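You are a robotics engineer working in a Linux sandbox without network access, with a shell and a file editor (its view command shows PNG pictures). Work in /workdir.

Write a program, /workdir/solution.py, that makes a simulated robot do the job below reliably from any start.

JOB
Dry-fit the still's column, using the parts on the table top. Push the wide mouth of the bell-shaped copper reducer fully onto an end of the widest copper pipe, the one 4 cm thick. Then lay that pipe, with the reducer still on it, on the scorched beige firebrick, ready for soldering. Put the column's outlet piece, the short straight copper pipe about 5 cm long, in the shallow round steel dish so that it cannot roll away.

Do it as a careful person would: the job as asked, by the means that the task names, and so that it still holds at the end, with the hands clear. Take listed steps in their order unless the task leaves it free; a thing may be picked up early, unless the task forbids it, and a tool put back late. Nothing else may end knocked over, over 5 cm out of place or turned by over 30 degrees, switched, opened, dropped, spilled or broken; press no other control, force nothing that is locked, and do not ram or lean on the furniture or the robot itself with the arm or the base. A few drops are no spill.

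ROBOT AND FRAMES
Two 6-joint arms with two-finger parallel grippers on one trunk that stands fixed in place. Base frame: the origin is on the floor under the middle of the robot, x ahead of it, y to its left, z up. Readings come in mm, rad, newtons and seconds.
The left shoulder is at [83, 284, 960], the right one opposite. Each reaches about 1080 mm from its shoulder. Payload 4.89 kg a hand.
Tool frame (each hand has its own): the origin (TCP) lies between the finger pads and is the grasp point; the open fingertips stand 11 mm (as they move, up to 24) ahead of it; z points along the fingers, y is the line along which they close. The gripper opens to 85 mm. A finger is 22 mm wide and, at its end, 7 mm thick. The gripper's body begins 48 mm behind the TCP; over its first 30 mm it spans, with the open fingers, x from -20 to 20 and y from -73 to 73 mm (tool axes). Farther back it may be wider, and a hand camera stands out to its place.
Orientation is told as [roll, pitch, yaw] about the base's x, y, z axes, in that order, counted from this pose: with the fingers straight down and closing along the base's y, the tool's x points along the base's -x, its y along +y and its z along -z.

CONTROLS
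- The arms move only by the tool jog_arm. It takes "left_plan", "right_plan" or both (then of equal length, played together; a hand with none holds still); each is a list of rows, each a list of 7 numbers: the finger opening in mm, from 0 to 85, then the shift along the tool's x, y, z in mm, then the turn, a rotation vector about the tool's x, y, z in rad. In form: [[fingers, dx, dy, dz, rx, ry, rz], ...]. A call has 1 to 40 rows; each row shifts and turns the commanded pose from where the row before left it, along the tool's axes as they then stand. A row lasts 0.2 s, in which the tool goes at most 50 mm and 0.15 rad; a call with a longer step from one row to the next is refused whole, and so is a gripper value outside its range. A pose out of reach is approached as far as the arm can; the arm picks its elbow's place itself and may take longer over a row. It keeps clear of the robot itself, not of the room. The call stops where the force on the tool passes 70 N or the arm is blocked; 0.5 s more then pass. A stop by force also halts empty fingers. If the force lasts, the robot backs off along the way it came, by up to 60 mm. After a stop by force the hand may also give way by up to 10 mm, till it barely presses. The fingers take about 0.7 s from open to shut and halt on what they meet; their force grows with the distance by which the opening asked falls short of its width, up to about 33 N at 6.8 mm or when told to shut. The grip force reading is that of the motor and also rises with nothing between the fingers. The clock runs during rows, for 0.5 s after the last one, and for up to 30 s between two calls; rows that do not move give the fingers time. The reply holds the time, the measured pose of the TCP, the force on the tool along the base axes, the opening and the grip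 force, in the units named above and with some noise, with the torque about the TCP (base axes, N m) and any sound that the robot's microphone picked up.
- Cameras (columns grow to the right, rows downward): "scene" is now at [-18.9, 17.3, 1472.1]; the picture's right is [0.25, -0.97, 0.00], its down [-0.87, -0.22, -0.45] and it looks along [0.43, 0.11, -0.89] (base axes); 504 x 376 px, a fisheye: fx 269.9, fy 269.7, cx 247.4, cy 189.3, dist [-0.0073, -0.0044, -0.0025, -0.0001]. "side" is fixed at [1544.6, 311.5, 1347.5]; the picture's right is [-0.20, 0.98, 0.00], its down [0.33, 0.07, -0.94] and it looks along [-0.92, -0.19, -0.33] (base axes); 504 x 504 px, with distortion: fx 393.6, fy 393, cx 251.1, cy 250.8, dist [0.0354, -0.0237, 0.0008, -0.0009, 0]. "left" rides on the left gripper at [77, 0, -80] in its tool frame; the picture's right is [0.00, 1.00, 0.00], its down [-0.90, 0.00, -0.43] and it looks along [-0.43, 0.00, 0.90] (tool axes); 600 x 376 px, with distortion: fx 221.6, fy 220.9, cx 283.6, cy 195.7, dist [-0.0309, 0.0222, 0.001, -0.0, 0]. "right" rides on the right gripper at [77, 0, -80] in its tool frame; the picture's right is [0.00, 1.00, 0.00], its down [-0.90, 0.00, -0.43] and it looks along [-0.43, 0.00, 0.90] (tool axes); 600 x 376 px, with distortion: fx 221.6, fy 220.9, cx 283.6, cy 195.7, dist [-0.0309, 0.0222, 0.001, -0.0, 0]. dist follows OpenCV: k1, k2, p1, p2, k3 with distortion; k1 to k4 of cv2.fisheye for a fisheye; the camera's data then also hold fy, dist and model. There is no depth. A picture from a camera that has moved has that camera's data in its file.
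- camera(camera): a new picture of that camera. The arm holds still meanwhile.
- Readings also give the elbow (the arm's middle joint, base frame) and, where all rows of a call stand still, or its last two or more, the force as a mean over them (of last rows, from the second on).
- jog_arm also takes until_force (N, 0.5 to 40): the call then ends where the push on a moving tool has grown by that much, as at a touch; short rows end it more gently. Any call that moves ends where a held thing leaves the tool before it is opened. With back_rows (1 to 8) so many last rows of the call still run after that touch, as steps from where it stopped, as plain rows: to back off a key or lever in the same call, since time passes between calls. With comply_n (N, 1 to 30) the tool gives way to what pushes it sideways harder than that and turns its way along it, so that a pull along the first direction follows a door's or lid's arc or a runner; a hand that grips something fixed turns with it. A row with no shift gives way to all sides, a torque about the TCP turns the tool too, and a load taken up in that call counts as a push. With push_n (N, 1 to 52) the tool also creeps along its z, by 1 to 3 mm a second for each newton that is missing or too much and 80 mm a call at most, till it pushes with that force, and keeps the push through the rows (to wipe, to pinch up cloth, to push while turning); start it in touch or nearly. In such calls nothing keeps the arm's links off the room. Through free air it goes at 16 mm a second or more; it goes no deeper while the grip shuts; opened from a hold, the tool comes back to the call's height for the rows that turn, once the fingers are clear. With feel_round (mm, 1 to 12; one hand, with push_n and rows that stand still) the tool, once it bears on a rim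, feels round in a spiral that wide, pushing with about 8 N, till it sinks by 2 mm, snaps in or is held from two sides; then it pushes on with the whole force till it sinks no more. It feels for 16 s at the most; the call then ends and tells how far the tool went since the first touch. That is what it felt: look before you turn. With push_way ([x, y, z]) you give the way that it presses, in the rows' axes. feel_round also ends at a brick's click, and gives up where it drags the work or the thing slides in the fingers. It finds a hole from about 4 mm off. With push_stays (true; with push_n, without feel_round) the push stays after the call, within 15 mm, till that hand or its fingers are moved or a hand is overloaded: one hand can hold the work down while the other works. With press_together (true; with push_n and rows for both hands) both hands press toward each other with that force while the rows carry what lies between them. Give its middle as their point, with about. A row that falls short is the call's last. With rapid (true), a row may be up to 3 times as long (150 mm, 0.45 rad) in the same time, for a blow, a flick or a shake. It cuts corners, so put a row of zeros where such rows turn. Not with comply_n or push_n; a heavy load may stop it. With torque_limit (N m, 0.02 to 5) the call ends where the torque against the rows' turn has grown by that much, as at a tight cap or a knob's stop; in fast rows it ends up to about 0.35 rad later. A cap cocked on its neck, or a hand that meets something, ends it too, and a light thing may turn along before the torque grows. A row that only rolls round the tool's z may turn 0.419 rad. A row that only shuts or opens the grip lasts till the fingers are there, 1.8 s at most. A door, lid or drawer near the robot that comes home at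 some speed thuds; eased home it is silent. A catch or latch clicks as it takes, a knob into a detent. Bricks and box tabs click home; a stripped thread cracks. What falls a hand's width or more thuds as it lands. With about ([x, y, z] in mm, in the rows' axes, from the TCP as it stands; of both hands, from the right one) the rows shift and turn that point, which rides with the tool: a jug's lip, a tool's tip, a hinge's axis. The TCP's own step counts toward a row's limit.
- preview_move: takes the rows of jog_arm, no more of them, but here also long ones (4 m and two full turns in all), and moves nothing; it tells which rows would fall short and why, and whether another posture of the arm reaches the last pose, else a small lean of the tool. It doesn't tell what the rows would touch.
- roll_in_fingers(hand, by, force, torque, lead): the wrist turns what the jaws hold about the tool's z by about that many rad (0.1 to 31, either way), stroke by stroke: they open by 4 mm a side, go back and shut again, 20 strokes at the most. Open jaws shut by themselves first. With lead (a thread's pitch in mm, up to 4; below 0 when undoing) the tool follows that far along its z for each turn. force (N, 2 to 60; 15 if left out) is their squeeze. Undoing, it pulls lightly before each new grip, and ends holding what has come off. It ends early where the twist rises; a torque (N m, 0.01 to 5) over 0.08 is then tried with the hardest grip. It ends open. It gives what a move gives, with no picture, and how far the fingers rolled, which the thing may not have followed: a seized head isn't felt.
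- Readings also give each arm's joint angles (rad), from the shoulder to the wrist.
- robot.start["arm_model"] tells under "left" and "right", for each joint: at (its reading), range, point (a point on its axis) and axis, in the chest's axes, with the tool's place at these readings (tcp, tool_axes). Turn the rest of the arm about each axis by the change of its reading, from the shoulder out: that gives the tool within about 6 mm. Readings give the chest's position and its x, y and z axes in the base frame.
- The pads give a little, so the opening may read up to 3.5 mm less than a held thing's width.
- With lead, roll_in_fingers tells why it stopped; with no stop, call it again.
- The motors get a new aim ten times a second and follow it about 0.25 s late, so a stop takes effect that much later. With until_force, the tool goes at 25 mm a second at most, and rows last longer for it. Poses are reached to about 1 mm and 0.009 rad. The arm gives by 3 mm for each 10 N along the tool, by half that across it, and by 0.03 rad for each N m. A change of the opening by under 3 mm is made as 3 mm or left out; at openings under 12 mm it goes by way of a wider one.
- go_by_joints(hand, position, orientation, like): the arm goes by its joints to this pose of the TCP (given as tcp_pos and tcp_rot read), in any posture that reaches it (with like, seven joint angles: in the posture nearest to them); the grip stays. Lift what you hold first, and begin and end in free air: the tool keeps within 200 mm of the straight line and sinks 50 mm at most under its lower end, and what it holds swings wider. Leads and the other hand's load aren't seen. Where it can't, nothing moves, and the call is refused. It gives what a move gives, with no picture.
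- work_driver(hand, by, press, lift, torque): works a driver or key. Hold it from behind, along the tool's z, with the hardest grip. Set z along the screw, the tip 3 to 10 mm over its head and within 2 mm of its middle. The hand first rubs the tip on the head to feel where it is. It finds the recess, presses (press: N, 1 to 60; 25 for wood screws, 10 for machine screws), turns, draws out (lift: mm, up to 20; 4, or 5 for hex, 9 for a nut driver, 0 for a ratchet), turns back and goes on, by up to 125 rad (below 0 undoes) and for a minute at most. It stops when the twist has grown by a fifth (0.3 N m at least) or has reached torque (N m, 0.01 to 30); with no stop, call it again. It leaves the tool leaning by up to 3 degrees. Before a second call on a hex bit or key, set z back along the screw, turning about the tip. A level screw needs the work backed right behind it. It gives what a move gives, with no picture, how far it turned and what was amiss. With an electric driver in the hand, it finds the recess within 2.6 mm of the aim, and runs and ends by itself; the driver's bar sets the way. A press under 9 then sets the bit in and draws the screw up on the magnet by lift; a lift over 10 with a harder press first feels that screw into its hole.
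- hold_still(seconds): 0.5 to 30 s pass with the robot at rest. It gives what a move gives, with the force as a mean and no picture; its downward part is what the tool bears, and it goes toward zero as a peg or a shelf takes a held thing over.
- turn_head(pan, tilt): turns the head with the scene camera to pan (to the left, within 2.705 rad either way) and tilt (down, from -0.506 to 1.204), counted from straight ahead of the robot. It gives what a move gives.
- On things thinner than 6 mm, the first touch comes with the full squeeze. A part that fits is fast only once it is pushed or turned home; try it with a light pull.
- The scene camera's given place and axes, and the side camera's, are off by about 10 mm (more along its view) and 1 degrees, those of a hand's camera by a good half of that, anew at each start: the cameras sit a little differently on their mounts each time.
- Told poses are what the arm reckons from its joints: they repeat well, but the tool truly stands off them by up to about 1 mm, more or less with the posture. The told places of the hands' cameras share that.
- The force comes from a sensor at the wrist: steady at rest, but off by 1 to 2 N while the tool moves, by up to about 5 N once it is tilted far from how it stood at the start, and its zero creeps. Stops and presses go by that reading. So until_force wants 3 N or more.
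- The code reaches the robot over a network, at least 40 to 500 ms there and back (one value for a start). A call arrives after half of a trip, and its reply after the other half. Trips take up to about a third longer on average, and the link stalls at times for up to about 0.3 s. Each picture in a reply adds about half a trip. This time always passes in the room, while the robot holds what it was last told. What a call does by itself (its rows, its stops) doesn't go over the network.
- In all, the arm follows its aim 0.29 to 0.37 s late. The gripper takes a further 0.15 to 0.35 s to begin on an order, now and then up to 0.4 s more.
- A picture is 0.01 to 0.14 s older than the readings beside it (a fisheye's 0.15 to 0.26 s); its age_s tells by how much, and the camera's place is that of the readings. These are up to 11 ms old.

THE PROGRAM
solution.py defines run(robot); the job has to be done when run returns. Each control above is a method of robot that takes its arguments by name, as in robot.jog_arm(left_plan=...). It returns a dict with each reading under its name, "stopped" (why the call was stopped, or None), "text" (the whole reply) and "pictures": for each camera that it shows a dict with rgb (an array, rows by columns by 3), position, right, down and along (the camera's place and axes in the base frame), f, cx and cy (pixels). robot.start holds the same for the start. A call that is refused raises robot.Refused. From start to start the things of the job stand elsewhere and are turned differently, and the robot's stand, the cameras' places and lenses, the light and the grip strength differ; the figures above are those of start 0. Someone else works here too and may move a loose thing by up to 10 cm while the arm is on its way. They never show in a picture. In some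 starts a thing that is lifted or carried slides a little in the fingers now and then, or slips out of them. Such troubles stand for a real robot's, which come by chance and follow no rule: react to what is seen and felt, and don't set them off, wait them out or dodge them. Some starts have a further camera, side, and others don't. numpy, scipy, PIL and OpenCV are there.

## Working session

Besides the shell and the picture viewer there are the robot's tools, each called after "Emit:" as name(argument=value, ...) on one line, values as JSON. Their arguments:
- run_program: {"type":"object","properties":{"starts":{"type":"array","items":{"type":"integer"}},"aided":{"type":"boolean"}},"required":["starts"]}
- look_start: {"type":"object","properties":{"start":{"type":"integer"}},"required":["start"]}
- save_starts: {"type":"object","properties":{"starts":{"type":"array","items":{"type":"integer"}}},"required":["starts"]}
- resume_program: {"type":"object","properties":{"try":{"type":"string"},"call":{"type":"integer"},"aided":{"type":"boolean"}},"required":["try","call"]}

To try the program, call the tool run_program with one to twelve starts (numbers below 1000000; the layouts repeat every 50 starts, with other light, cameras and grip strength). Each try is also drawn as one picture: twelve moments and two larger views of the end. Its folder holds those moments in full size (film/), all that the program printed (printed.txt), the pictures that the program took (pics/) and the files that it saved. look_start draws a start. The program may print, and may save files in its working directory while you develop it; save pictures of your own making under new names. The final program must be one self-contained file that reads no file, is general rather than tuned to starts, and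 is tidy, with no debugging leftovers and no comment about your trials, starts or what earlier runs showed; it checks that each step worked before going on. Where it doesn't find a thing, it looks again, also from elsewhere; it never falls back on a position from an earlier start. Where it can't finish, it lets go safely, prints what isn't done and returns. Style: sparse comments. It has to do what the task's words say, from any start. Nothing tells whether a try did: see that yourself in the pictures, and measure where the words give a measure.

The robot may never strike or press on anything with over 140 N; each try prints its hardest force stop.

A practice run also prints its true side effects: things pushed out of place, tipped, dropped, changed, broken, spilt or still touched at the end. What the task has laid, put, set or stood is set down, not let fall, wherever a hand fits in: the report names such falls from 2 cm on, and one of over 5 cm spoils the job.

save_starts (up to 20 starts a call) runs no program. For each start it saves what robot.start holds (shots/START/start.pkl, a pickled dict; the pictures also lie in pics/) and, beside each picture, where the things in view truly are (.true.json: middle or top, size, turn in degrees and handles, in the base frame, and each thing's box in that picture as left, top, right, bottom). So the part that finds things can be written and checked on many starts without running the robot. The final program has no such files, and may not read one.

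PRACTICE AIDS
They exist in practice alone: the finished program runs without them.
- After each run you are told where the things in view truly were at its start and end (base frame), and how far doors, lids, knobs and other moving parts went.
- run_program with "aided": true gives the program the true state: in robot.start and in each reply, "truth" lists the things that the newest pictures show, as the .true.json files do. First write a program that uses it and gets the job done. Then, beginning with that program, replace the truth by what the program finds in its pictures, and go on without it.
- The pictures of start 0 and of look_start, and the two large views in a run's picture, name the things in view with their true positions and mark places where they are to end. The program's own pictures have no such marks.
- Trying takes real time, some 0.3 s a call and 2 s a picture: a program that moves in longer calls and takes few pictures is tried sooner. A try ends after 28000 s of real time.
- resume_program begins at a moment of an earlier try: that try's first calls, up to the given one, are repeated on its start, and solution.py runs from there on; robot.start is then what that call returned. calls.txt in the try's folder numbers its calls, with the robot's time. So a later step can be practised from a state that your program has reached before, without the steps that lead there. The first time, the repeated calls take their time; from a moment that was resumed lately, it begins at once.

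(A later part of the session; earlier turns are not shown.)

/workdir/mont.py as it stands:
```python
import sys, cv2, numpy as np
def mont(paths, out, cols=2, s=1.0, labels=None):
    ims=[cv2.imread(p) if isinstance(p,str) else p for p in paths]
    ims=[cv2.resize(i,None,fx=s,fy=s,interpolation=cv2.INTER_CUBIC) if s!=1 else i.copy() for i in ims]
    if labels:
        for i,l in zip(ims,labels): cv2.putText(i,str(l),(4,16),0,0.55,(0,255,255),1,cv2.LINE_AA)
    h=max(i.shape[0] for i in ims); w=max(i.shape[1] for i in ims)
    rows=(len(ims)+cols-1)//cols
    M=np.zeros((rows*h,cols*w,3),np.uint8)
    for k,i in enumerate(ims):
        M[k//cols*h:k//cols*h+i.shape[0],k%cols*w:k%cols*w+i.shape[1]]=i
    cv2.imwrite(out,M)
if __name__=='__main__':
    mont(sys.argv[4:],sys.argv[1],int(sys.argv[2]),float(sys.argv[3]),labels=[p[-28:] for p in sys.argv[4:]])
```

View /workdir/tmp/a.png

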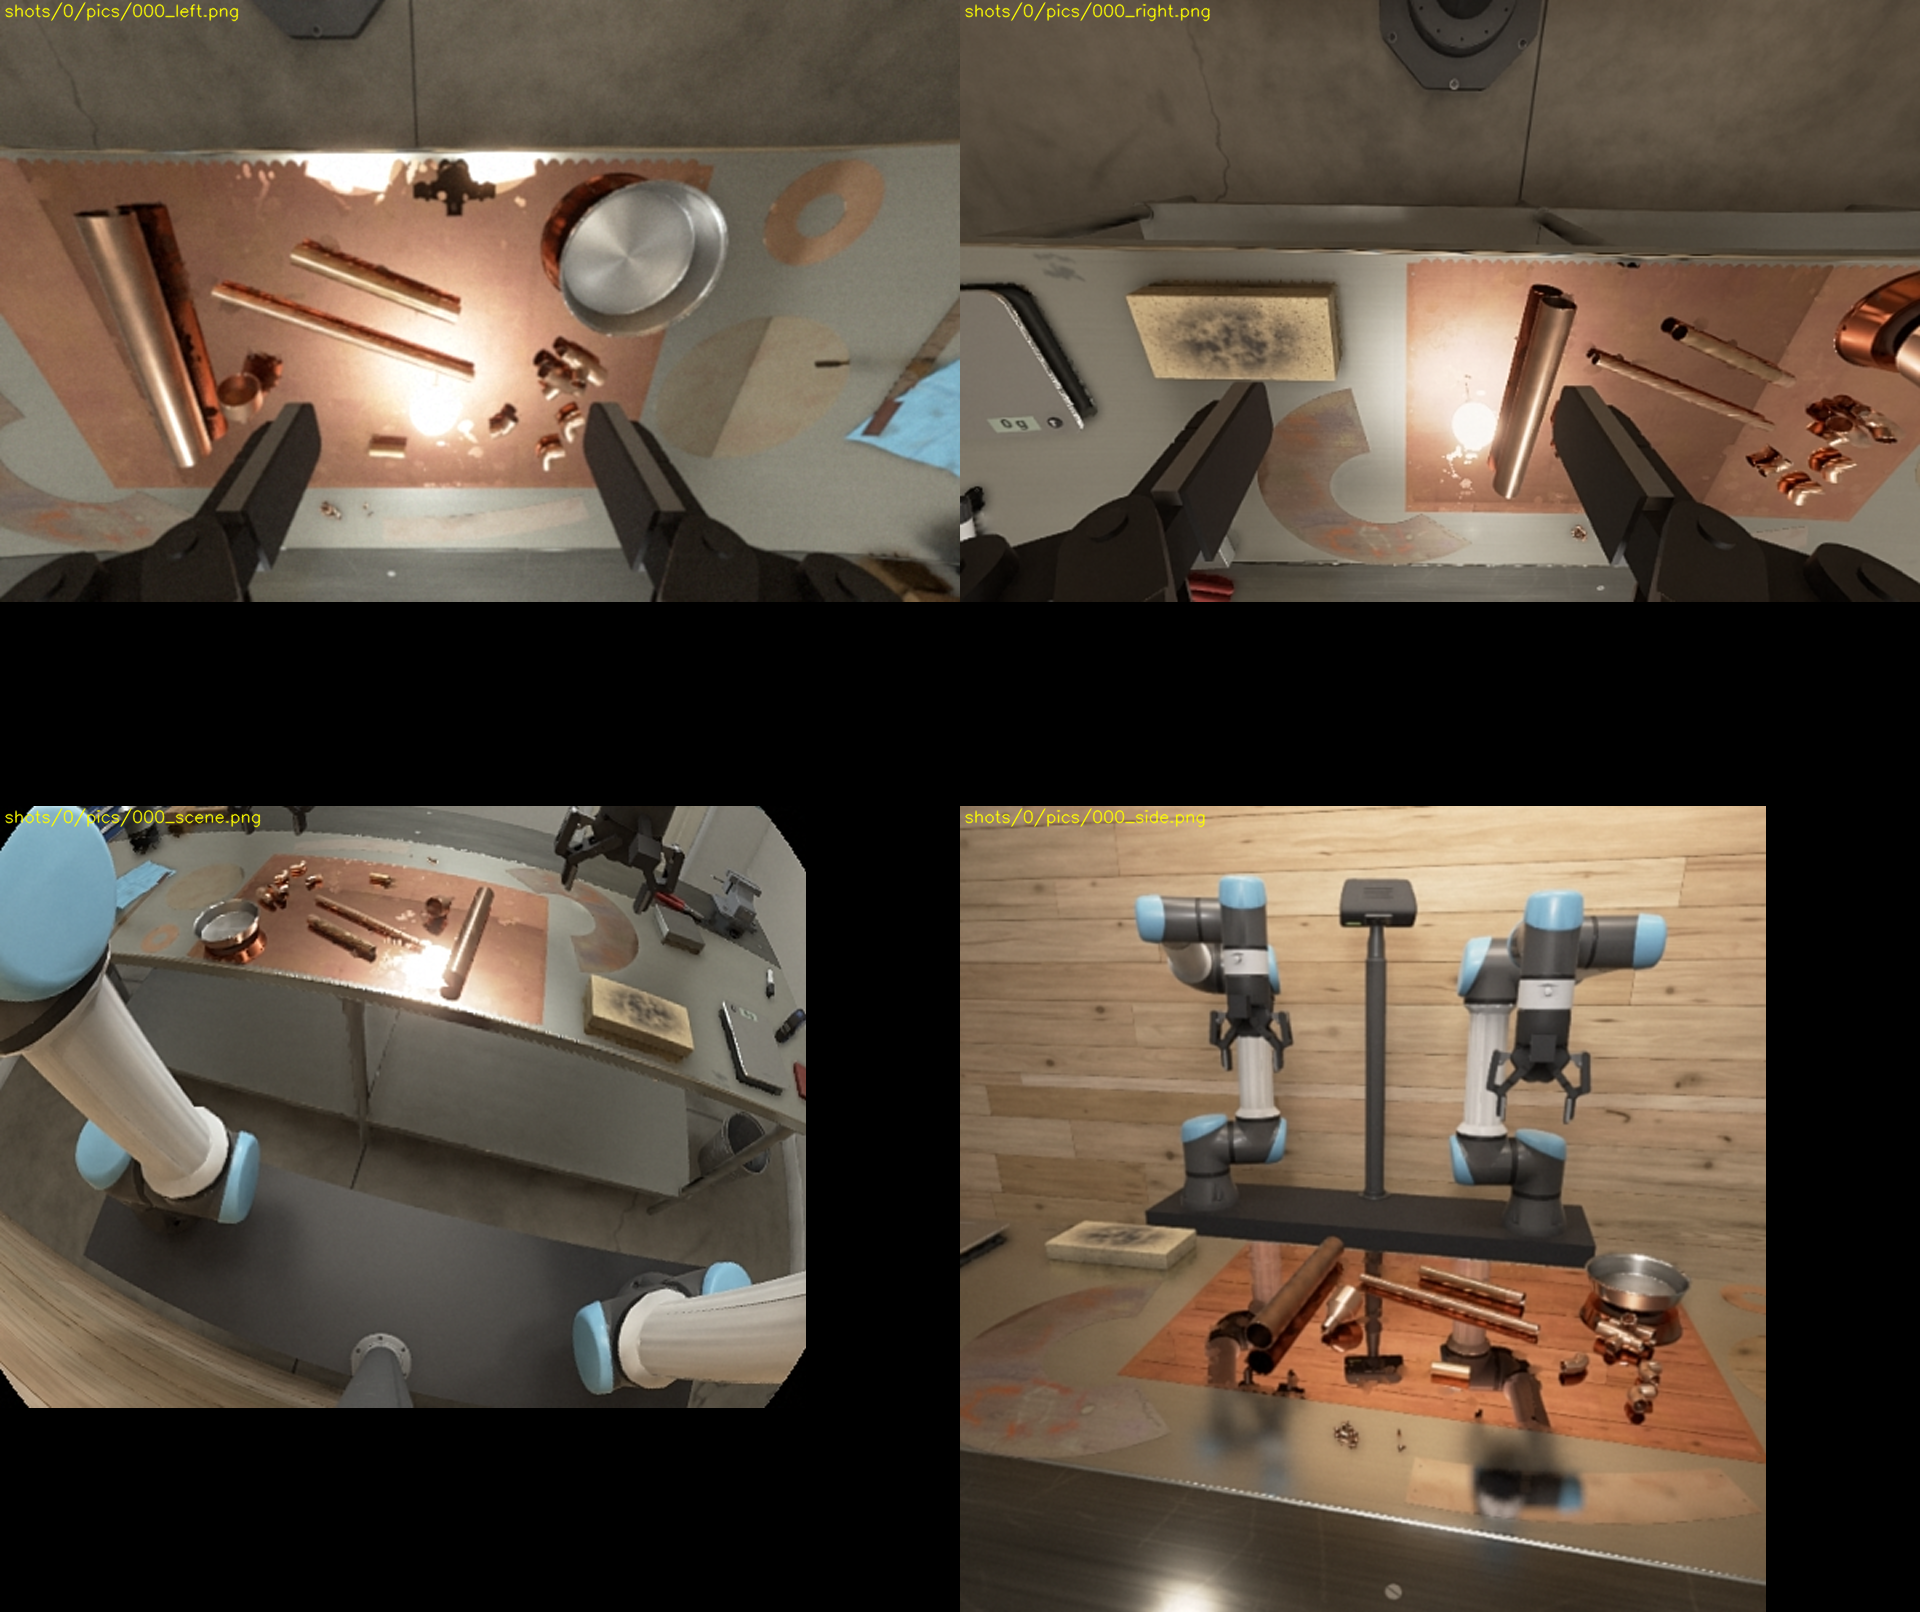

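Emit:
save_starts(starts=[20,21,22,23,24,25,26,27,28,29,30,31,32,33,34,35,36,37,38,39])

```text
shots/20: start.pkl, pics/000_scene.true.json, pics/000_right.true.json, pics/000_left.true.json, pics/000_side.true.json
shots/21: start.pkl, pics/000_scene.true.json, pics/000_right.true.json, pics/000_left.true.json, pics/000_side.true.json
shots/22: start.pkl, pics/000_scene.true.json, pics/000_right.true.json, pics/000_left.true.json, pics/000_side.true.json
shots/23: start.pkl, pics/000_scene.true.json, pics/000_right.true.json, pics/000_left.true.json, pics/000_side.true.json
shots/24: start.pkl, pics/000_scene.true.json, pics/000_right.true.json, pics/000_left.true.json, pics/000_side.true.json
shots/25: start.pkl, pics/000_scene.true.json, pics/000_right.true.json, pics/000_left.true.json, pics/000_side.true.json
shots/26: start.pkl, pics/000_scene.true.json, pics/000_right.true.json, pics/000_left.true.json, pics/000_side.true.json
shots/27: start.pkl, pics/000_scene.true.json, pics/000_right.true.json, pics/000_left.true.json, pics/000_side.true.json
shots/28: start.pkl, pics/000_scene.true.json, pics/000_right.true.json, pics/000_left.true.json, pics/000_side.true.json
shots/29: start.pkl, pics/000_scene.true.json, pics/000_right.true.json, pics/000_left.true.json, pics/000_side.true.json
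shots/30: start.pkl, pics/000_scene.true.json, pics/000_right.true.json, pics/000_left.true.json, pics/000_side.true.json
shots/31: start.pkl, pics/000_scene.true.json, pics/000_right.true.json, pics/000_left.true.json, pics/000_side.true.json
shots/32: start.pkl, pics/000_scene.true.json, pics/000_right.true.json, pics/000_left.true.json, pics/000_side.true.json
shots/33: start.pkl, pics/000_scene.true.json, pics/000_right.true.json, pics/000_left.true.json, pics/000_side.true.json
shots/34: start.pkl, pics/000_scene.true.json, pics/000_right.true.json, pics/000_left.true.json, pics/000_side.true.json
shots/35: start.pkl, pics/000_scene.true.json, pics/000_right.true.json, pics/000_left.true.json, pics/000_side.true.json
shots/36: start.pkl, pics/000_scene.true.json, pics/000_right.true.json, pics/000_left.true.json, pics/000_side.true.json
shots/37: start.pkl, pics/000_scene.true.json, pics/000_right.true.json, pics/000_left.true.json, pics/000_side.true.json
shots/38: start.pkl, pics/000_scene.true.json, pics/000_right.true.json, pics/000_left.true.json, pics/000_side.true.json
shots/39: start.pkl, pics/000_scene.true.json, pics/000_right.true.json, pics/000_left.true.json, pics/000_side.true.json
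```

```bash
cd /workdir; python3 - <<'E'
import json,glob,pickle
for s in range(40):
    th={}
    for f in glob.glob(f'/workdir/shots/{s}/pics/*.true.json'):
        for t in json.load(open(f))['things']:
            if 'bend of' in t['name']: continue
            th[t['name']]=t
    d=pickle.load(open(f'shots/{s}/start.pkl','rb'))
    def g(n):
        t=th.get(n)
        if not t: return '-'
        return f"{[int(x) for x in t.get('centre',t.get('top'))]} {t.get('yaw')}"
    print(s,'W',g('wide copper pipe'),'R',g('copper reducer coupling'),'S',g('short copper pipe'),'D',g('steel parts dish'),'B',g('firebrick'),'side' in d['pictures'],d['left_tcp_pos'],d['right_tcp_pos'],d['head pan, tilt'])
E
```

```text
0 W [703, 38, 911] -94.0 R - S [864, 280, 898] -5.0 D [595, 541, 912] 83.0 B [600, -330, 922] 90.0 True [572.2, 369.2, 1167.1] [458.6, -119.9, 1214.1] [0.251, 1.108]
1 W [703, -63, 911] -94.0 R [774, 14, 911] -109.0 S [864, 180, 898] -5.0 D [575, 410, 912] 91.0 B [600, -430, 906] 90.0 True [497.0, 258.0, 1241.2] [563.9, -231.6, 1147.3] [0.244, 0.709]
2 W [703, -13, 911] -94.0 R [774, 64, 911] -109.0 S [864, 230, 898] -5.0 D [573, 447, 912] 98.0 B [600, -380, 906] 90.0 True [499.3, 254.3, 1233.2] [534.1, -169.6, 1180.8] [0.131, 0.846]
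3 W [703, 37, 911] -94.0 R - S [864, 280, 898] -5.0 D [586, 514, 912] -17.0 B [600, -330, 906] 90.0 True [519.7, 372.4, 1194.4] [455.7, -132.4, 1197.9] [0.274, 0.733]
4 W [703, -12, 911] -94.0 R - S [864, 230, 898] -5.0 D [581, 451, 912] -103.0 B [600, -380, 906] 90.0 True [475.4, 296.8, 1233.4] [450.0, -150.3, 1238.8] [-0.178, 0.88]
5 W [703, -13, 911] -94.0 R [774, 64, 911] -109.0 S [864, 230, 898] -5.0 D [585, 466, 912] -90.0 B [600, -380, 922] 90.0 True [513.7, 222.7, 1189.3] [378.8, -85.5, 1248.2] [0.169, 0.426]
6 W [703, 37, 911] -94.0 R - S [864, 280, 898] -5.0 D [581, 516, 912] -20.0 B [600, -330, 922] 90.0 True [453.2, 330.0, 1253.2] [372.6, -108.7, 1247.0] [0.157, 1.093]
7 W [703, 37, 911] -94.0 R - S [864, 280, 898] -5.0 D [564, 513, 912] -84.0 B [600, -330, 906] 90.0 True [472.4, 301.4, 1163.6] [465.7, -88.3, 1169.4] [0.176, 0.965]
8 W [703, -12, 911] -94.0 R - S [864, 230, 898] -5.0 D [586, 489, 912] 0.0 B [600, -380, 906] 90.0 True [493.3, 265.8, 1230.7] [448.0, -152.6, 1248.9] [-0.01, 0.363]
9 W [703, -13, 911] -94.0 R [774, 64, 911] -109.0 S [864, 230, 898] -5.0 D [586, 469, 912] -92.0 B [600, -380, 922] 90.0 True [503.3, 246.7, 1172.5] [379.5, -81.2, 1216.0] [0.016, 0.77]
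10 W [653, -13, 911] -94.0 R [724, 64, 911] -109.0 S [814, 230, 898] -5.0 D [535, 473, 912] 74.0 B [550, -380, 906] 90.0 True [478.7, 291.4, 1176.4] [544.9, -131.0, 1150.7] [0.295, 0.752]
11 W [703, 37, 911] -94.0 R - S [864, 280, 898] -5.0 D [589, 505, 912] -85.0 B [600, -330, 906] 90.0 True [528.7, 397.3, 1166.2] [463.2, -102.5, 1178.6] [-0.061, 0.771]
12 W [653, -63, 911] -94.0 R - S [814, 180, 898] -5.0 D [533, 399, 912] 87.0 B [550, -430, 906] 90.0 True [443.9, 166.5, 1246.0] [507.0, -238.7, 1229.7] [0.058, 0.812]
13 W [703, -63, 911] -94.0 R - S [864, 180, 898] -5.0 D [569, 435, 912] 88.0 B [600, -430, 906] 90.0 True [508.3, 237.2, 1176.6] [531.8, -177.0, 1163.5] [0.087, 0.92]
14 W [653, -13, 911] -94.0 R - S [814, 230, 898] -5.0 D [542, 456, 912] 7.0 B [550, -380, 906] 90.0 True [496.5, 259.1, 1223.2] [445.3, -162.4, 1208.5] [0.248, 0.424]
15 W [653, 37, 911] -94.0 R - S [814, 280, 898] -5.0 D [541, 525, 912] -93.0 B [550, -330, 922] 90.0 True [556.9, 403.2, 1192.7] [463.6, -100.9, 1176.6] [-0.14, 1.103]
16 W [703, 37, 911] -94.0 R - S [864, 280, 898] -5.0 D [570, 506, 912] 91.0 B [600, -330, 906] 90.0 True [503.0, 321.6, 1207.9] [532.8, -175.4, 1174.6] [0.262, 0.911]
17 W [703, -13, 911] -94.0 R - S [864, 230, 898] -5.0 D [589, 475, 912] 1.0 B [600, -380, 922] 90.0 True [536.9, 313.4, 1221.3] [458.4, -122.5, 1199.4] [0.019, 0.714]
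18 W [703, -63, 911] -94.0 R - S [864, 180, 898] -5.0 D [563, 415, 912] -178.0 B [600, -430, 906] 90.0 True [506.0, 240.9, 1154.3] [522.0, -203.7, 1182.0] [-0.218, 0.752]
19 W [703, -13, 911] -94.0 R [774, 64, 911] -109.0 S [864, 230, 898] -5.0 D [588, 465, 912] -14.0 B [600, -380, 906] 90.0 True [464.8, 313.4, 1253.6] [534.0, -170.2, 1161.3] [0.119, 0.951]
20 W [653, -13, 911] -94.0 R - S [814, 230, 898] -5.0 D [535, 468, 912] -166.0 B [550, -380, 906] 90.0 True [491.2, 269.8, 1199.2] [459.6, -117.5, 1179.2] [-0.035, 1.084]
21 W [703, -13, 911] -94.0 R - S [864, 230, 898] -5.0 D [588, 454, 912] -107.0 B [600, -380, 922] 90.0 True [572.9, 323.0, 1175.9] [462.2, -106.0, 1177.2] [-0.12, 1.114]
22 W [703, -13, 911] -94.0 R [774, 64, 911] -109.0 S [864, 230, 898] -5.0 D [600, 447, 912] -180.0 B [600, -380, 906] 90.0 True [475.8, 296.2, 1243.0] [537.7, -158.0, 1168.3] [0.288, 1.077]
23 W [703, 37, 911] -94.0 R - S [864, 280, 898] -5.0 D [569, 524, 912] 94.0 B [600, -330, 922] 90.0 True [530.4, 373.5, 1157.2] [469.2, -68.7, 1186.2] [0.141, 0.447]
24 W [553, -63, 911] -94.0 R [624, 14, 911] -109.0 S [714, 180, 898] -5.0 D [428, 398, 912] 7.0 B [450, -430, 922] 90.0 True [525.9, 194.1, 1167.3] [457.7, -124.8, 1181.9] [-0.063, 0.599]
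25 W [653, -13, 911] -94.0 R [724, 64, 911] -109.0 S [814, 230, 898] -5.0 D [543, 468, 912] -92.0 B [550, -380, 906] 90.0 True [485.5, 280.1, 1200.9] [542.9, -139.4, 1147.6] [0.311, 1.14]
26 W [703, 37, 911] -94.0 R - S [864, 280, 898] -5.0 D [585, 504, 912] 101.0 B [600, -330, 906] 90.0 True [483.8, 352.8, 1213.5] [457.0, -125.3, 1189.3] [0.185, 0.712]
27 W [703, -13, 911] -94.0 R - S [864, 230, 898] -5.0 D [582, 484, 912] 95.0 B [600, -380, 906] 90.0 True [486.0, 279.2, 1233.0] [464.5, -96.3, 1187.1] [0.016, 0.599]
28 W [703, -13, 911] -94.0 R - S [864, 230, 898] -5.0 D [587, 472, 912] -1.0 B [600, -380, 906] 90.0 True [494.8, 333.6, 1233.3] [529.5, -184.1, 1167.4] [-0.162, 1.126]
29 W [703, -13, 911] -94.0 R - S [864, 230, 898] -5.0 D [588, 480, 912] -92.0 B [600, -380, 906] 90.0 True [544.9, 276.0, 1191.0] [538.4, -156.9, 1161.6] [0.131, 0.562]
30 W [703, 37, 911] -94.0 R - S [864, 280, 898] -5.0 D [594, 517, 912] -5.0 B [600, -330, 922] 90.0 True [562.0, 349.9, 1161.3] [469.6, -67.4, 1185.6] [0.244, 0.897]
31 W [703, -13, 911] -94.0 R - S [864, 230, 898] -5.0 D [576, 464, 912] 16.0 B [600, -380, 922] 90.0 True [545.2, 352.6, 1225.8] [375.4, -98.1, 1253.3] [-0.131, 0.525]
32 W [703, -63, 911] -94.0 R [774, 14, 911] -109.0 S [864, 180, 898] -5.0 D [569, 393, 912] -99.0 B [600, -430, 906] 90.0 True [447.8, 155.8, 1220.8] [539.3, -152.8, 1156.0] [-0.028, 0.522]
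33 W [703, -13, 911] -94.0 R [774, 64, 911] -109.0 S [864, 230, 898] -5.0 D [577, 504, 912] 88.0 B [600, -380, 906] 90.0 True [508.8, 234.9, 1219.7] [446.1, -161.2, 1232.9] [-0.173, 0.791]
34 W [703, -13, 911] -94.0 R - S [864, 230, 898] -5.0 D [590, 451, 912] 81.0 B [600, -380, 922] 90.0 True [594.4, 346.5, 1172.3] [446.9, -158.7, 1214.9] [0.253, 1.129]
35 W [703, -13, 911] -94.0 R [774, 64, 911] -109.0 S [864, 230, 898] -5.0 D [570, 466, 912] 169.0 B [600, -380, 906] 90.0 True [477.0, 294.7, 1216.3] [567.8, -179.5, 1163.6] [0.264, 0.513]
36 W [703, -13, 911] -94.0 R - S [864, 230, 898] -5.0 D [576, 484, 912] -177.0 B [600, -380, 906] 90.0 True [488.6, 274.9, 1167.7] [454.4, -135.8, 1208.7] [0.213, 1.07]
37 W [703, -13, 911] -94.0 R [774, 64, 911] -109.0 S [864, 230, 898] -5.0 D [580, 465, 912] 98.0 B [600, -380, 922] 90.0 True [564.0, 255.8, 1151.1] [461.6, -109.7, 1189.7] [-0.058, 0.578]
38 W [703, -13, 911] -94.0 R - S [864, 230, 898] -5.0 D [592, 476, 912] -92.0 B [600, -380, 906] 90.0 True [528.6, 365.7, 1183.7] [543.2, -137.7, 1160.3] [0.147, 0.677]
39 W [703, -63, 911] -94.0 R - S [864, 180, 898] -5.0 D [574, 417, 912] -82.0 B [600, -430, 906] 90.0 True [503.2, 247.0, 1217.2] [517.2, -215.6, 1186.8] [0.246, 0.888]
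```

```bash
cd /workdir; python3 mont.py tmp/a.png 3 1 $(for s in 1 2 3 4 5 6 7 8 9 10 11 12 13 14 15; do echo shots/$s/pics/000_left.png; done); python3 mont.py tmp/b.png 3 1 $(for s in 1 2 3 4 5 6 7 8 9 10 11 12 13 14 15; do echo shots/$s/pics/000_right.png; done)
```

```text
(no output)
```

View /workdir/tmp/a.png

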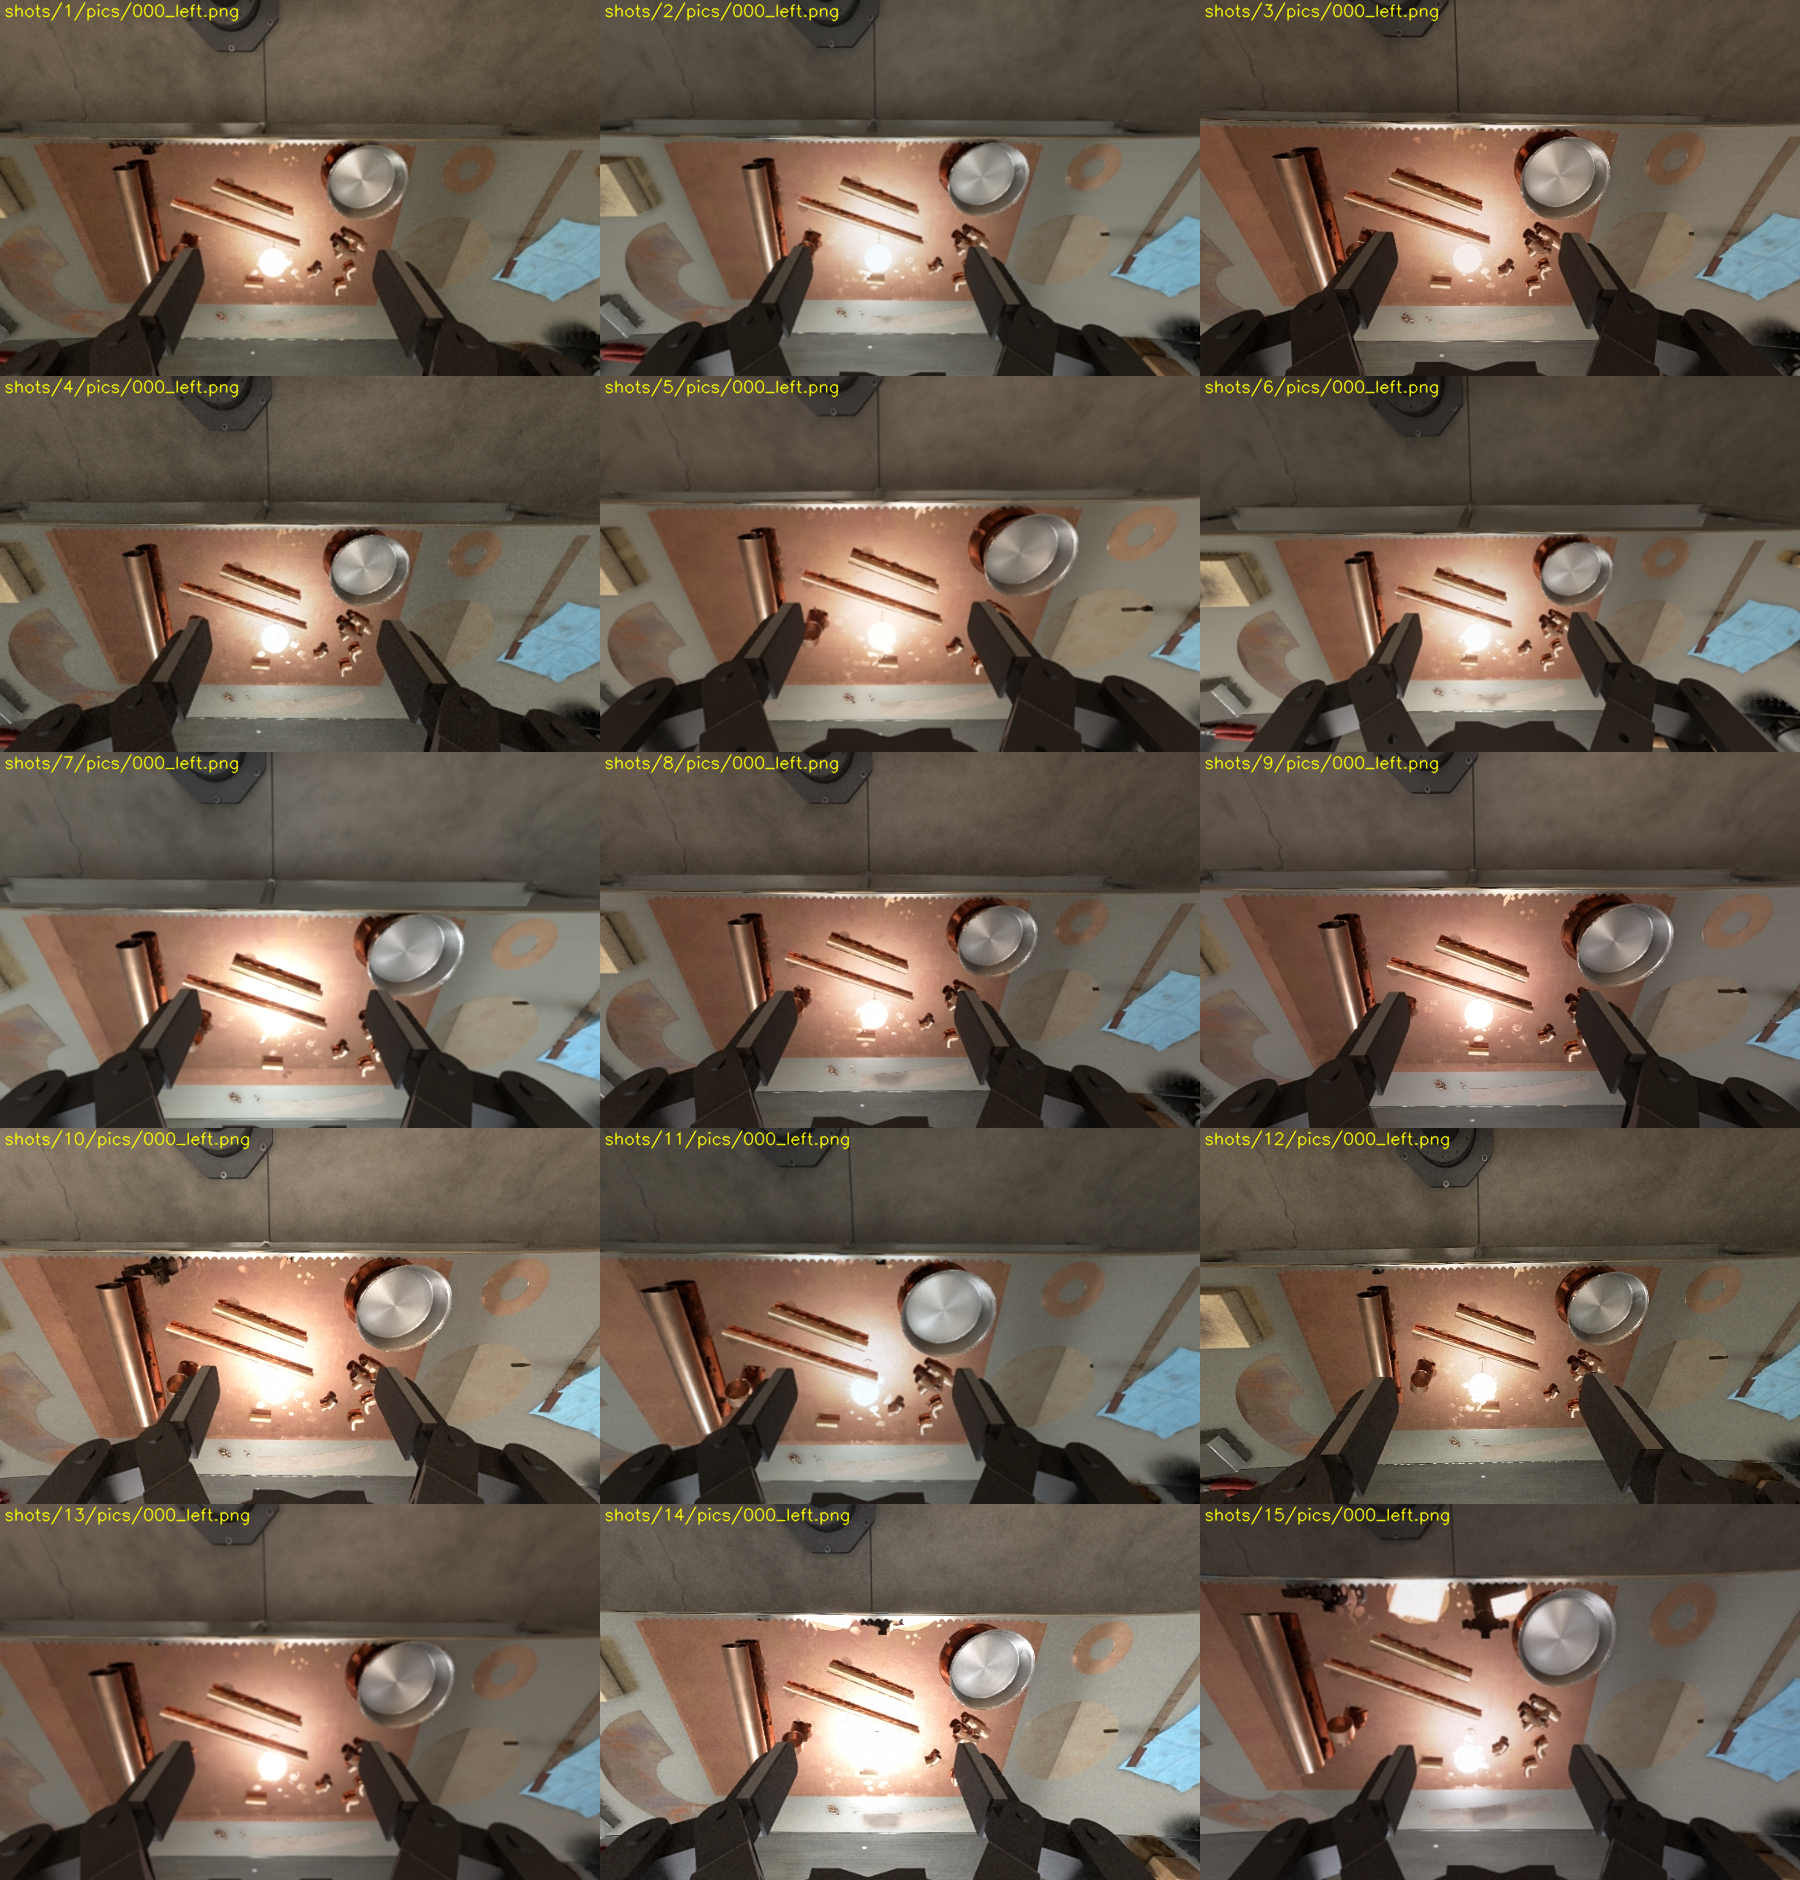

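```bash
cd /workdir; cat > lib0.py <<'E'
import numpy as np, pickle
from scipy.spatial.transform import Rotation as Rot
R0=np.diag([-1.,1,-1])
def rpy2R(r): return Rot.from_euler('xyz',r).as_matrix()@R0
def down(yaw=0,lean=0):
    # yaw about base z; lean about tool y
    return Rot.from_euler('z',yaw).as_matrix()@R0@Rot.from_euler('y',lean).as_matrix()
class Bot:
    def __init__(s,robot):
        s.r=robot; s.st=dict(robot.start); s.gap={h:s.st[h+'_finger_gap'] if s.st[h+'_gripper_force']<3 else 0 for h in('left','right')}; s.log=[]
        for h in s.gap: s.gap[h]=min(85,s.gap[h])
    def upd(s,r):
        s.st.update(r); return r
    def pose(s,h): return np.array(s.st[h+'_tcp_pos'],float), rpy2R(s.st[h+'_tcp_rot'])
    def rows(s,h,p,R,n):
        p0,Ra=s.pose(h); rv=Rot.from_matrix(Ra.T@R).as_rotvec(); out=[]
        for i in range(n):
            Ri=Ra@Rot.from_rotvec(rv*i/n).as_matrix()
            out.append([float(s.gap[h]),*map(float,Ri.T@(p-p0)/n),*map(float,rv/n)])
        return out
    def move(s,step=35,astep=.12,kw={},**t):
        n=1
        for h,(p,R) in t.items():
            p0,Ra=s.pose(h)
            n=max(n,int(np.ceil(np.linalg.norm(np.array(p)-p0)/step)),int(np.ceil(Rot.from_matrix(Ra.T@R).magnitude()/astep)))
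        n=min(n,40)
        return s.upd(s.r.jog_arm(**{h+'_plan':s.rows(h,np.array(p,float),R,n) for h,(p,R) in t.items()},**kw))
    def grip(s,h,g,n=1):
        s.gap[h]=g
        return s.upd(s.r.jog_arm(**{h+'_plan':[[g,0,0,0,0,0,0]]*n}))
    def shot(s,c):
        r=s.upd(s.r.camera(camera=c)); return r['pictures'][c]
    def truth(s,name):
        for t in s.st['truth']:
            if t['name']==name and 'centre' in t: return t
E
cat > ex1.py <<'E'
def run(robot):
    b=Bot(robot)
    print(robot.start.keys()); print(type(robot.start['truth']))
    r=b.move(left=([700,200,1130],down(0)),right=([600,-250,1130],down(0)))
    print(r['text']); print(r.keys(), r['pictures'].keys())
    for p,yaw,lean in [([760,64,1050],0,0),([760,64,980],0,0),([774,64,980],-.33,0.35),([774,64,980],-.33,-0.35),([774,64,990],-1.57,0),([774,64,990],1.2,0),([840,230,1000],0,0),([864,230,950],1.48,0),([864,230,950],-1.66,0),([600,450,1050],0,0)]:
        r=b.move(left=(p,down(yaw,lean)))
        print(p,yaw,lean,r['left_tcp_pos'],r['left_tcp_rot'],r['stopped'],r['left_joint angles'])
        b.shot('left')
    b.move(left=([600,400,1150],down(0)))
    for p,yaw,lean in [([600,-380,1050],0,0),([700,-13,1050],0,0),([700,-13,1050],1.5,0),([700,-13,980],0,0)]:
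        r=b.move(right=(p,down(yaw,lean)))
        print(p,yaw,lean,r['right_tcp_pos'],r['right_tcp_rot'],r['stopped'],r['right_joint angles'])
        b.shot('right')
    r=robot.turn_head(pan=0,tilt=.6); print(r['text'],r['pictures'].keys())
    r=robot.camera(camera='scene'); print(r['text']); print(r['truth'])
E
cat lib0.py ex1.py > solution.py
```

```text
(no output)
```

Emit:
run_program(starts=[2], aided=true)

```text
start 2: the program ran to its end; ended at 51 s after 32 calls; force stops 0; side effects: none; picture: runs/003_start2/film.png
truly, at the start (base frame, mm): wide copper pipe middle [703.0, -13.0, 911.0], turned -94.0 degrees; firebrick top [600.0, -380.0, 922.0], turned 90.0 degrees; short copper pipe middle [864.0, 230.0, 898.0], turned -5.0 degrees; steel parts dish middle [573.0, 447.0, 912.0], turned 98.0 degrees; first bend of the large copper sheet middle [728.0, -150.0, 890.0], turned to -0.0 degrees (shut 0.0, open 45.0); firebrick middle [600.0, -380.0, 906.0], turned 90.0 degrees; medium copper pipe middle [626.0, 242.0, 901.0], turned -23.0 degrees; second bend of the large copper sheet middle [728.0, -93.0, 890.0], turned to -0.0 degrees (shut 0.0, open 45.0); third bend of the large copper sheet middle [728.0, -36.0, 890.0], turned to 0.0 degrees (shut 0.0, open 45.0); 29 cm thin copper pipe middle [688.0, 204.0, 898.0], turned -22.0 degrees; fourth bend of the large copper sheet middle [728.0, 21.0, 890.0], turned to -0.0 degrees (shut 0.0, open 45.0); seventh bend of the large copper sheet middle [728.0, 247.0, 890.0], turned to 0.0 degrees (shut 0.0, open 45.0); eighth bend of the large copper sheet middle [728.0, 304.0, 890.0], turned to -0.0 degrees (shut 0.0, open 45.0); large copper sheet middle [728.0, 191.0,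 890.0], turned 90.0 degrees; ninth bend of the large copper sheet middle [728.0, 361.0, 890.0], turned to -0.0 degrees (shut 0.0, open 45.0); copper reducer coupling middle [774.0, 64.0, 911.0], turned -109.0 degrees
truly, at the end (base frame, mm): wide copper pipe middle [703.0, -13.0, 911.0], turned -94.0 degrees; firebrick top [600.0, -380.0, 922.0], turned 90.0 degrees; short copper pipe middle [864.0, 230.0, 898.0], turned -5.0 degrees; steel parts dish middle [573.0, 447.0, 912.0], turned 98.0 degrees; third bend of the large copper sheet middle [728.0, -36.0, 890.0], turned to 0.0 degrees (shut 0.0, open 45.0); fourth bend of the large copper sheet middle [728.0, 21.0, 890.0], turned to -0.0 degrees (shut 0.0, open 45.0); second bend of the large copper sheet middle [728.0, -93.0, 890.0], turned to -0.0 degrees (shut 0.0, open 45.0); copper reducer coupling middle [774.0, 64.0, 911.0], turned -109.0 degrees; fifth bend of the large copper sheet middle [728.0, 77.0, 890.0], turned to -0.0 degrees (shut 0.0, open 45.0); first bend of the large copper sheet middle [728.0, -150.0, 890.0], turned to -0.0 degrees (shut 0.0, open 45.0); sixth bend of the large copper sheet middle [728.0, 134.0, 890.0], turned to 0.0 degrees (shut 0.0, open 45.0); large copper sheet middle [728.0, 191.0, 890.0], turned 90.0 degrees; 29 cm thin copper pipe middle [688.0, 204.0, 898.0], turned -22.0 degrees; seventh bend of the large copper sheet middle [728.0, 247.0, 890.0], turned to 0.0 degrees (shut 0.0, open 45.0); medium copper pipe middle [626.0, 242.0, 901.0], turned -23.0 degrees; copper tee middle [727.0, 463.0, 909.0], turned -40.0 degrees
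truly, parts that move: first bend of the large copper sheet turns from 0 (shut) to 45 (open) degrees: -0 at the start, -0 to -0 on the way, -0 at the end; second bend of the large copper sheet turns from 0 (shut) to 45 (open) degrees: -0 at the start, -0 to -0 on the way, -0 at the end; third bend of the large copper sheet turns from 0 (shut) to 45 (open) degrees: 0 at the start, 0 to 0 on the way, 0 at the end; fourth bend of the large copper sheet turns from 0 (shut) to 45 (open) degrees: -0 at the start, -0 to -0 on the way, -0 at the end; seventh bend of the large copper sheet turns from 0 (shut) to 45 (open) degrees: 0 at the start, 0 to 0 on the way, 0 at the end; eighth bend of the large copper sheet turns from 0 (shut) to 45 (open) degrees: -0 at the start, -0 to -0 on the way, -0 at the end; ninth bend of the large copper sheet turns from 0 (shut) to 45 (open) degrees: -0 at the start, -0 to -0 on the way, -0 at the end; sixth bend of the large copper sheet turns from 0 (shut) to 45 (open) degrees: 0 at the start, 0 to 0 on the way, 0 at the end
ick', 'top': [600.0, -380.0, 922.0], 'size': [216.0, 108.0], 'yaw': 90.0}, {'name': 'short copper pipe', 'centre': [864.0, 230.0, 898.0], 'size': [15.0, 15.0, 46.0], 'yaw': -5.0, 'tilt': 90, 'foot_top_z': [891.0, 906.0]}, {'name': 'steel parts dish', 'centre': [573.0, 447.0, 912.0], 'size': [150.0, 146.0, 42.0], 'yaw': 98.0, 'tilt': 0, 'foot_top_z': [891.0, 933.0]}, {'name': 'third bend of the large copper sheet', 'centre': [728.0, -36.0, 890.0], 'moves': 'turns', 'axis': [-1.0, 0.0, 0.0], 'pivot': [730.0, -8.0, 890.0], 'now': 0.0, 'shut_open': [0.0, 45.0]}, {'name': 'fourth bend of the large copper sheet', 'centre': [728.0, 21.0, 890.0], 'moves': 'turns', 'axis': [-1.0, 0.0, 0.0], 'pivot': [730.0, 49.0, 890.0], 'now':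 -0.0, 'shut_open': [0.0, 45.0]}, {'name': 'second bend of the large copper sheet', 'centre': [728.0, -93.0, 890.0], 'moves': 'turns', 'axis': [-1.0, 0.0, 0.0], 'pivot': [730.0, -65.0, 890.0], 'now': -0.0, 'shut_open': [0.0, 45.0]}, {'name': 'copper reducer coupling', 'centre': [774.0, 64.0, 911.0], 'size': [44.0, 44.0, 68.0], 'yaw': -109.0, 'tilt': 110, 'foot_top_z': [878.0, 943.0]}, {'name': 'fifth bend of the large copper sheet', 'centre': [728.0, 77.0, 890.0], 'moves': 'turns', 'axis': [-1.0, 0.0, 0.0], 'pivot': [730.0, 106.0, 890.0], 'now': -0.0, 'shut_open': [0.0, 45.0]}, {'name': 'first bend of the large copper sheet', 'centre': [728.0, -150.0, 890.0], 'moves': 'turns', 'axis': [-1.0, 0.0, 0.0], 'pivot': [730.0, -121.0, 890.0], 'now': -0.0, 'shut_open': [0.0, 45.0]}, {'name': 'sixth bend of the large copper sheet', 'centre': [728.0, 134.0, 890.0], 'moves': 'turns', 'axis': [-1.0, 0.0, 0.0], 'pivot': [730.0, 162.0, 890.0], 'now': 0.0, 'shut_open': [0.0, 45.0]}, {'name': 'large copper sheet', 'centre': [728.0, 191.0, 890.0], 'size': [57.0, 441.0, 1.0], 'yaw': 90.0, 'tilt': 0, 'foot_top_z': [890.0, 891.0]}, {'name': '29 cm thin copper pipe', 'centre': [688.0, 204.0, 898.0], 'size': [15.0, 15.0, 294.0], 'yaw': -22.0, 'tilt': 90, 'foot_top_z': [891.0, 906.0]}, {'name': 'seventh bend of the large copper sheet', 'centre': [728.0, 247.0, 890.0], 'moves': 'turns', 'axis': [1.0, 0.0, 0.0], 'pivot': [730.0, 219.0, 890.0], 'now': 0.0, 'shut_open': [0.0, 45.0]}, {'name': 'medium copper pipe', 'centre': [626.0, 242.0, 901.0], 'size': [21.0, 21.0, 175.0], 'yaw': -23.0, 'tilt': 90, 'foot_top_z': [891.0, 912.0]}, {'name': 'copper tee', 'centre': [727.0, 463.0, 909.0], 'size': [39.0, 25.0, 58.0], 'yaw': -40.0, 'tilt': 93, 'foot_top_z': [884.0, 933.0]}]
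```

```bash
cd /workdir; ls runs/003_start2 runs/003_start2/pics; cut -c1-400 runs/003_start2/printed.txt | head -90; head -20 runs/003_start2/calls.txt | cut -c1-200
```

```text
runs/003_start2:
calls.txt
film
film.png
pics
printed.txt
solution.py

runs/003_start2/pics:
000_left.json
000_left.png
000_right.json
000_right.png
000_scene.json
000_scene.png
000_side.json
000_side.png
003_left.json
003_left.png
006_left.json
006_left.png
008_left.json
008_left.png
010_left.json
010_left.png
013_left.json
013_left.png
016_left.json
016_left.png
018_left.json
018_left.png
021_left.json
021_left.png
023_left.json
023_left.png
026_left.json
026_left.png
029_right.json
029_right.png
032_right.json
032_right.png
034_right.json
034_right.png
037_right.json
037_right.png
039_scene.json
039_scene.png
dict_keys(['stopped', 'text', 'time', 'left_tcp_pos', 'left_tcp_rot', 'left_wrist_force', 'left_ft_torque', 'left_finger_gap', 'left_gripper_force', 'left_joint angles', 'left_elbow', 'right_tcp_pos', 'right_tcp_rot', 'right_wrist_force', 'right_ft_torque', 'right_finger_gap', 'right_gripper_force', 'right_joint angles', 'right_elbow', 'chest position', 'chest axes', 'head pan, tilt', 'truth', 'pi
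<class 'list'>
time: 2.1
left_tcp_pos: [700.3, 200.4, 1130.1]
left_tcp_rot: [0.002, 0.005, -0.002]
left_wrist_force: [-0.5, -0.2, 0.2]
left_ft_torque: [0.02, -0.05, 0.0]
left_finger_gap: 85.3
left_gripper_force: 0.0
left_joint angles: [0.133, 0.421, 0.0, 1.089, 1.504, 1.573, 0.129]
left_elbow: [231.0, 390.1, 1348.1]
right_tcp_pos: [599.9, -250.2, 1129.6]
right_tcp_rot: [0.002, 0.0, 0.0]
right_wrist_force: [0.1, -0.5, 0.1]
right_ft_torque: [0.08, 0.02, 0.0]
right_finger_gap: 85.3
right_gripper_force: 0.0
right_joint angles: [0.065, 0.136, 0.0, 1.459, 1.595, 1.569, 0.065]
right_elbow: [117.0, -409.0, 1380.9]
left joints allow a turn about the tool's z of: [3.142, -2.793]
right joints allow a turn about the tool's z of: [2.967, -2.967]
chest position: [-0.1, -0.2, 959.9]
chest axes: [[1.0, -0.0001, 0.0001], [0.0001, 1.0, 0.0], [-0.0001, 0.0, 1.0]]
head pan, tilt: [0.131, 0.846]
dict_keys(['stopped', 'text', 'time', 'left_tcp_pos', 'left_tcp_rot', 'left_wrist_force', 'left_ft_torque', 'left_finger_gap', 'left_gripper_force', 'left_joint angles', 'left_elbow', 'right_tcp_pos', 'right_tcp_rot', 'right_wrist_force', 'right_ft_torque', 'right_finger_gap', 'right_gripper_force', 'right_joint angles', 'right_elbow', "left joints allow a turn about the tool's z of", "right joint
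[760, 64, 1050] 0 0 [760.2, 63.5, 1050.4] [-0.002, -0.003, 0.0] None [0.3, 0.724, 0.0, 0.812, 1.539, 1.571, 0.298]
[760, 64, 980] 0 0 [760.4, 63.8, 980.0] [-0.004, -0.005, 0.0] None [0.298, 0.735, 0.0, 0.976, 1.716, 1.569, 0.298]
[774, 64, 980] -0.33 0.35 [772.9, 64.5, 979.2] [0.005, 0.321, -0.302] None [0.297, 1.203, 0.0, 0.037, 0.918, 1.578, -0.005]
[774, 64, 980] -0.33 -0.35 [773.0, 64.3, 980.7] [0.002, -0.349, -0.328] None [0.29, 0.602, 0.0, 1.323, 2.276, 1.56, -0.035]
[774, 64, 990] -1.57 0 [773.8, 63.7, 989.5] [0.0, -0.003, -1.574] None [0.293, 0.77, 0.0, 0.888, 1.658, 1.567, -1.281]
[774, 64, 990] 1.2 0 [774.2, 63.9, 990.0] [0.002, -0.005, 1.197] None [0.295, 0.773, 0.0, 0.88, 1.651, 1.576, 1.492]
[840, 230, 1000] 0 0 [839.5, 230.5, 998.6] [-0.009, 0.004, 0.002] None [0.068, 0.784, 0.0, 0.84, 1.62, 1.562, 0.07]
[864, 230, 950] 1.48 0 [864.5, 230.1, 951.0] [0.004, -0.004, 1.485] None [0.07, 0.876, 0.0, 0.794, 1.667, 1.574, 1.555]
[864, 230, 950] -1.66 0 [864.1, 231.4, 950.8] [0.003, 0.002, 2.994] None [0.066, 0.869, 0.0, 0.808, 1.677, 1.567, 3.06]
[600, 450, 1050] 0 0 [600.5, 449.9, 1051.7] [0.003, -0.002, -0.001] None [-0.304, 0.099, 0.0, 1.702, 1.803, 1.573, -0.305]
[600, -380, 1050] 0 0 [600.0, -379.7, 1050.4] [0.002, -0.001, 0.0] None [-0.176, 0.101, 0.0, 1.702, 1.805, 1.569, -0.178]
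[700, -13, 1050] 0 0 [699.2, -13.7, 1048.7] [-0.002, 0.0, 0.0] None [0.389, 0.641, 0.0, 0.955, 1.595, 1.573, 0.389]
[700, -13, 1050] 1.5 0 [700.6, -13.2, 1050.2] [0.002, -0.002, 1.503] None [0.387, 0.644, 0.0, 0.948, 1.59, 1.569, -1.115]
[700, -13, 980] 0 0 [701.1, -12.9, 980.2] [0.004, 0.003, -0.002] None [0.387, 0.667, 0.0, 1.089, 1.752, 1.567, 0.389]
time: 50.8
left_tcp_pos: [600.1, 399.8, 1149.5]
left_tcp_rot: [-0.002, 0.005, 0.0]
left_wrist_force: [0.4, -0.1, 0.2]
left_ft_torque: [0.03, 0.11, -0.03]
left_finger_gap: 85.3
left_gripper_force: 0.1
left_joint angles: [-0.213, 0.077, 0.0, 1.471, 1.545, 1.569, -0.213]
left_elbow: [94.1, 419.9, 1383.9]
right_tcp_pos: [701.2, -12.9, 980.4]
right_tcp_rot: [0.004, 0.003, 0.0]
right_wrist_force: [-0.4, 0.5, -0.1]
right_ft_torque: [-0.06, -0.06, 0.0]
right_finger_gap: 85.3
right_gripper_force: 0.0
right_joint angles: [0.387, 0.667, 0.0, 1.089, 1.752, 1.567, 0.386]
right_elbow: [299.8, -314.1, 1293.9]
chest position: [0.0, -0.2, 959.9]
chest axes: [[1.0, 0.0, 0.0], [0.0, 1.0, 0.0], [0.0, 0.0, 1.0]]
head pan, tilt: [0.002, 0.599] dict_keys([])
taken
[{'name': 'wide copper pipe', 'centre': [703.0, -13.0, 911.0], 'size': [41.0, 41.0, 309.0], 'yaw': -94.0, 'tilt': 90, 'foot_top_z': [891.0, 931.0]}, {'name': 'firebrick', 'top': [600.0, -380.0, 922.0], 'size': [216.0, 108.0], 'yaw': 90.0}, {'name': 'short copper pipe', 'centre': [864.0, 230.0, 898.0], 'size': [15.0, 15.0, 46.0], 'yaw': -5.0, 'tilt': 90, 'foot_top_z': [891.0, 906.0]}, {'name': 'ste
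1 2.1 s jog_arm
2 4.0 s jog_arm
3 4.2 s camera
4 5.6 s jog_arm
5 5.7 s camera
6 7.7 s jog_arm
7 7.8 s camera
8 10.3 s jog_arm
9 10.4 s camera
10 13.5 s jog_arm
11 13.6 s camera
12 19.3 s jog_arm
13 19.4 s camera
14 22.2 s jog_arm
15 22.3 s camera
16 25.7 s jog_arm
17 25.9 s camera
18 29.5 s jog_arm
19 29.6 s camera
20 35.4 s jog_arm
```

```bash
cd /workdir; python3 mont.py tmp/a.png 2 1.5 runs/003_start2/pics/0{03,06,08,10,13,16,18,21}_left.png;  python3 mont.py tmp/b.png 2 1.5 runs/003_start2/pics/0{23,26}_left.png runs/003_start2/pics/0{29,32,34,37}_right.png runs/003_start2/pics/039_scene.png; cat runs/003_start2/pics/006_left.json
```

```text
{"position": [682.8, 64.7, 1059.1], "right": [0.0013, 1.0, -0.0017], "down": [0.9007, -0.0004, 0.4344], "along": [0.4344, -0.0021, -0.9007], "f": 221.6, "cx": 283.6, "cy": 195.7, "fy": 220.9, "dist": [-0.0309, 0.0222, 0.001, -0.0, 0], "model": "radial", "age_s": 0.031}
```

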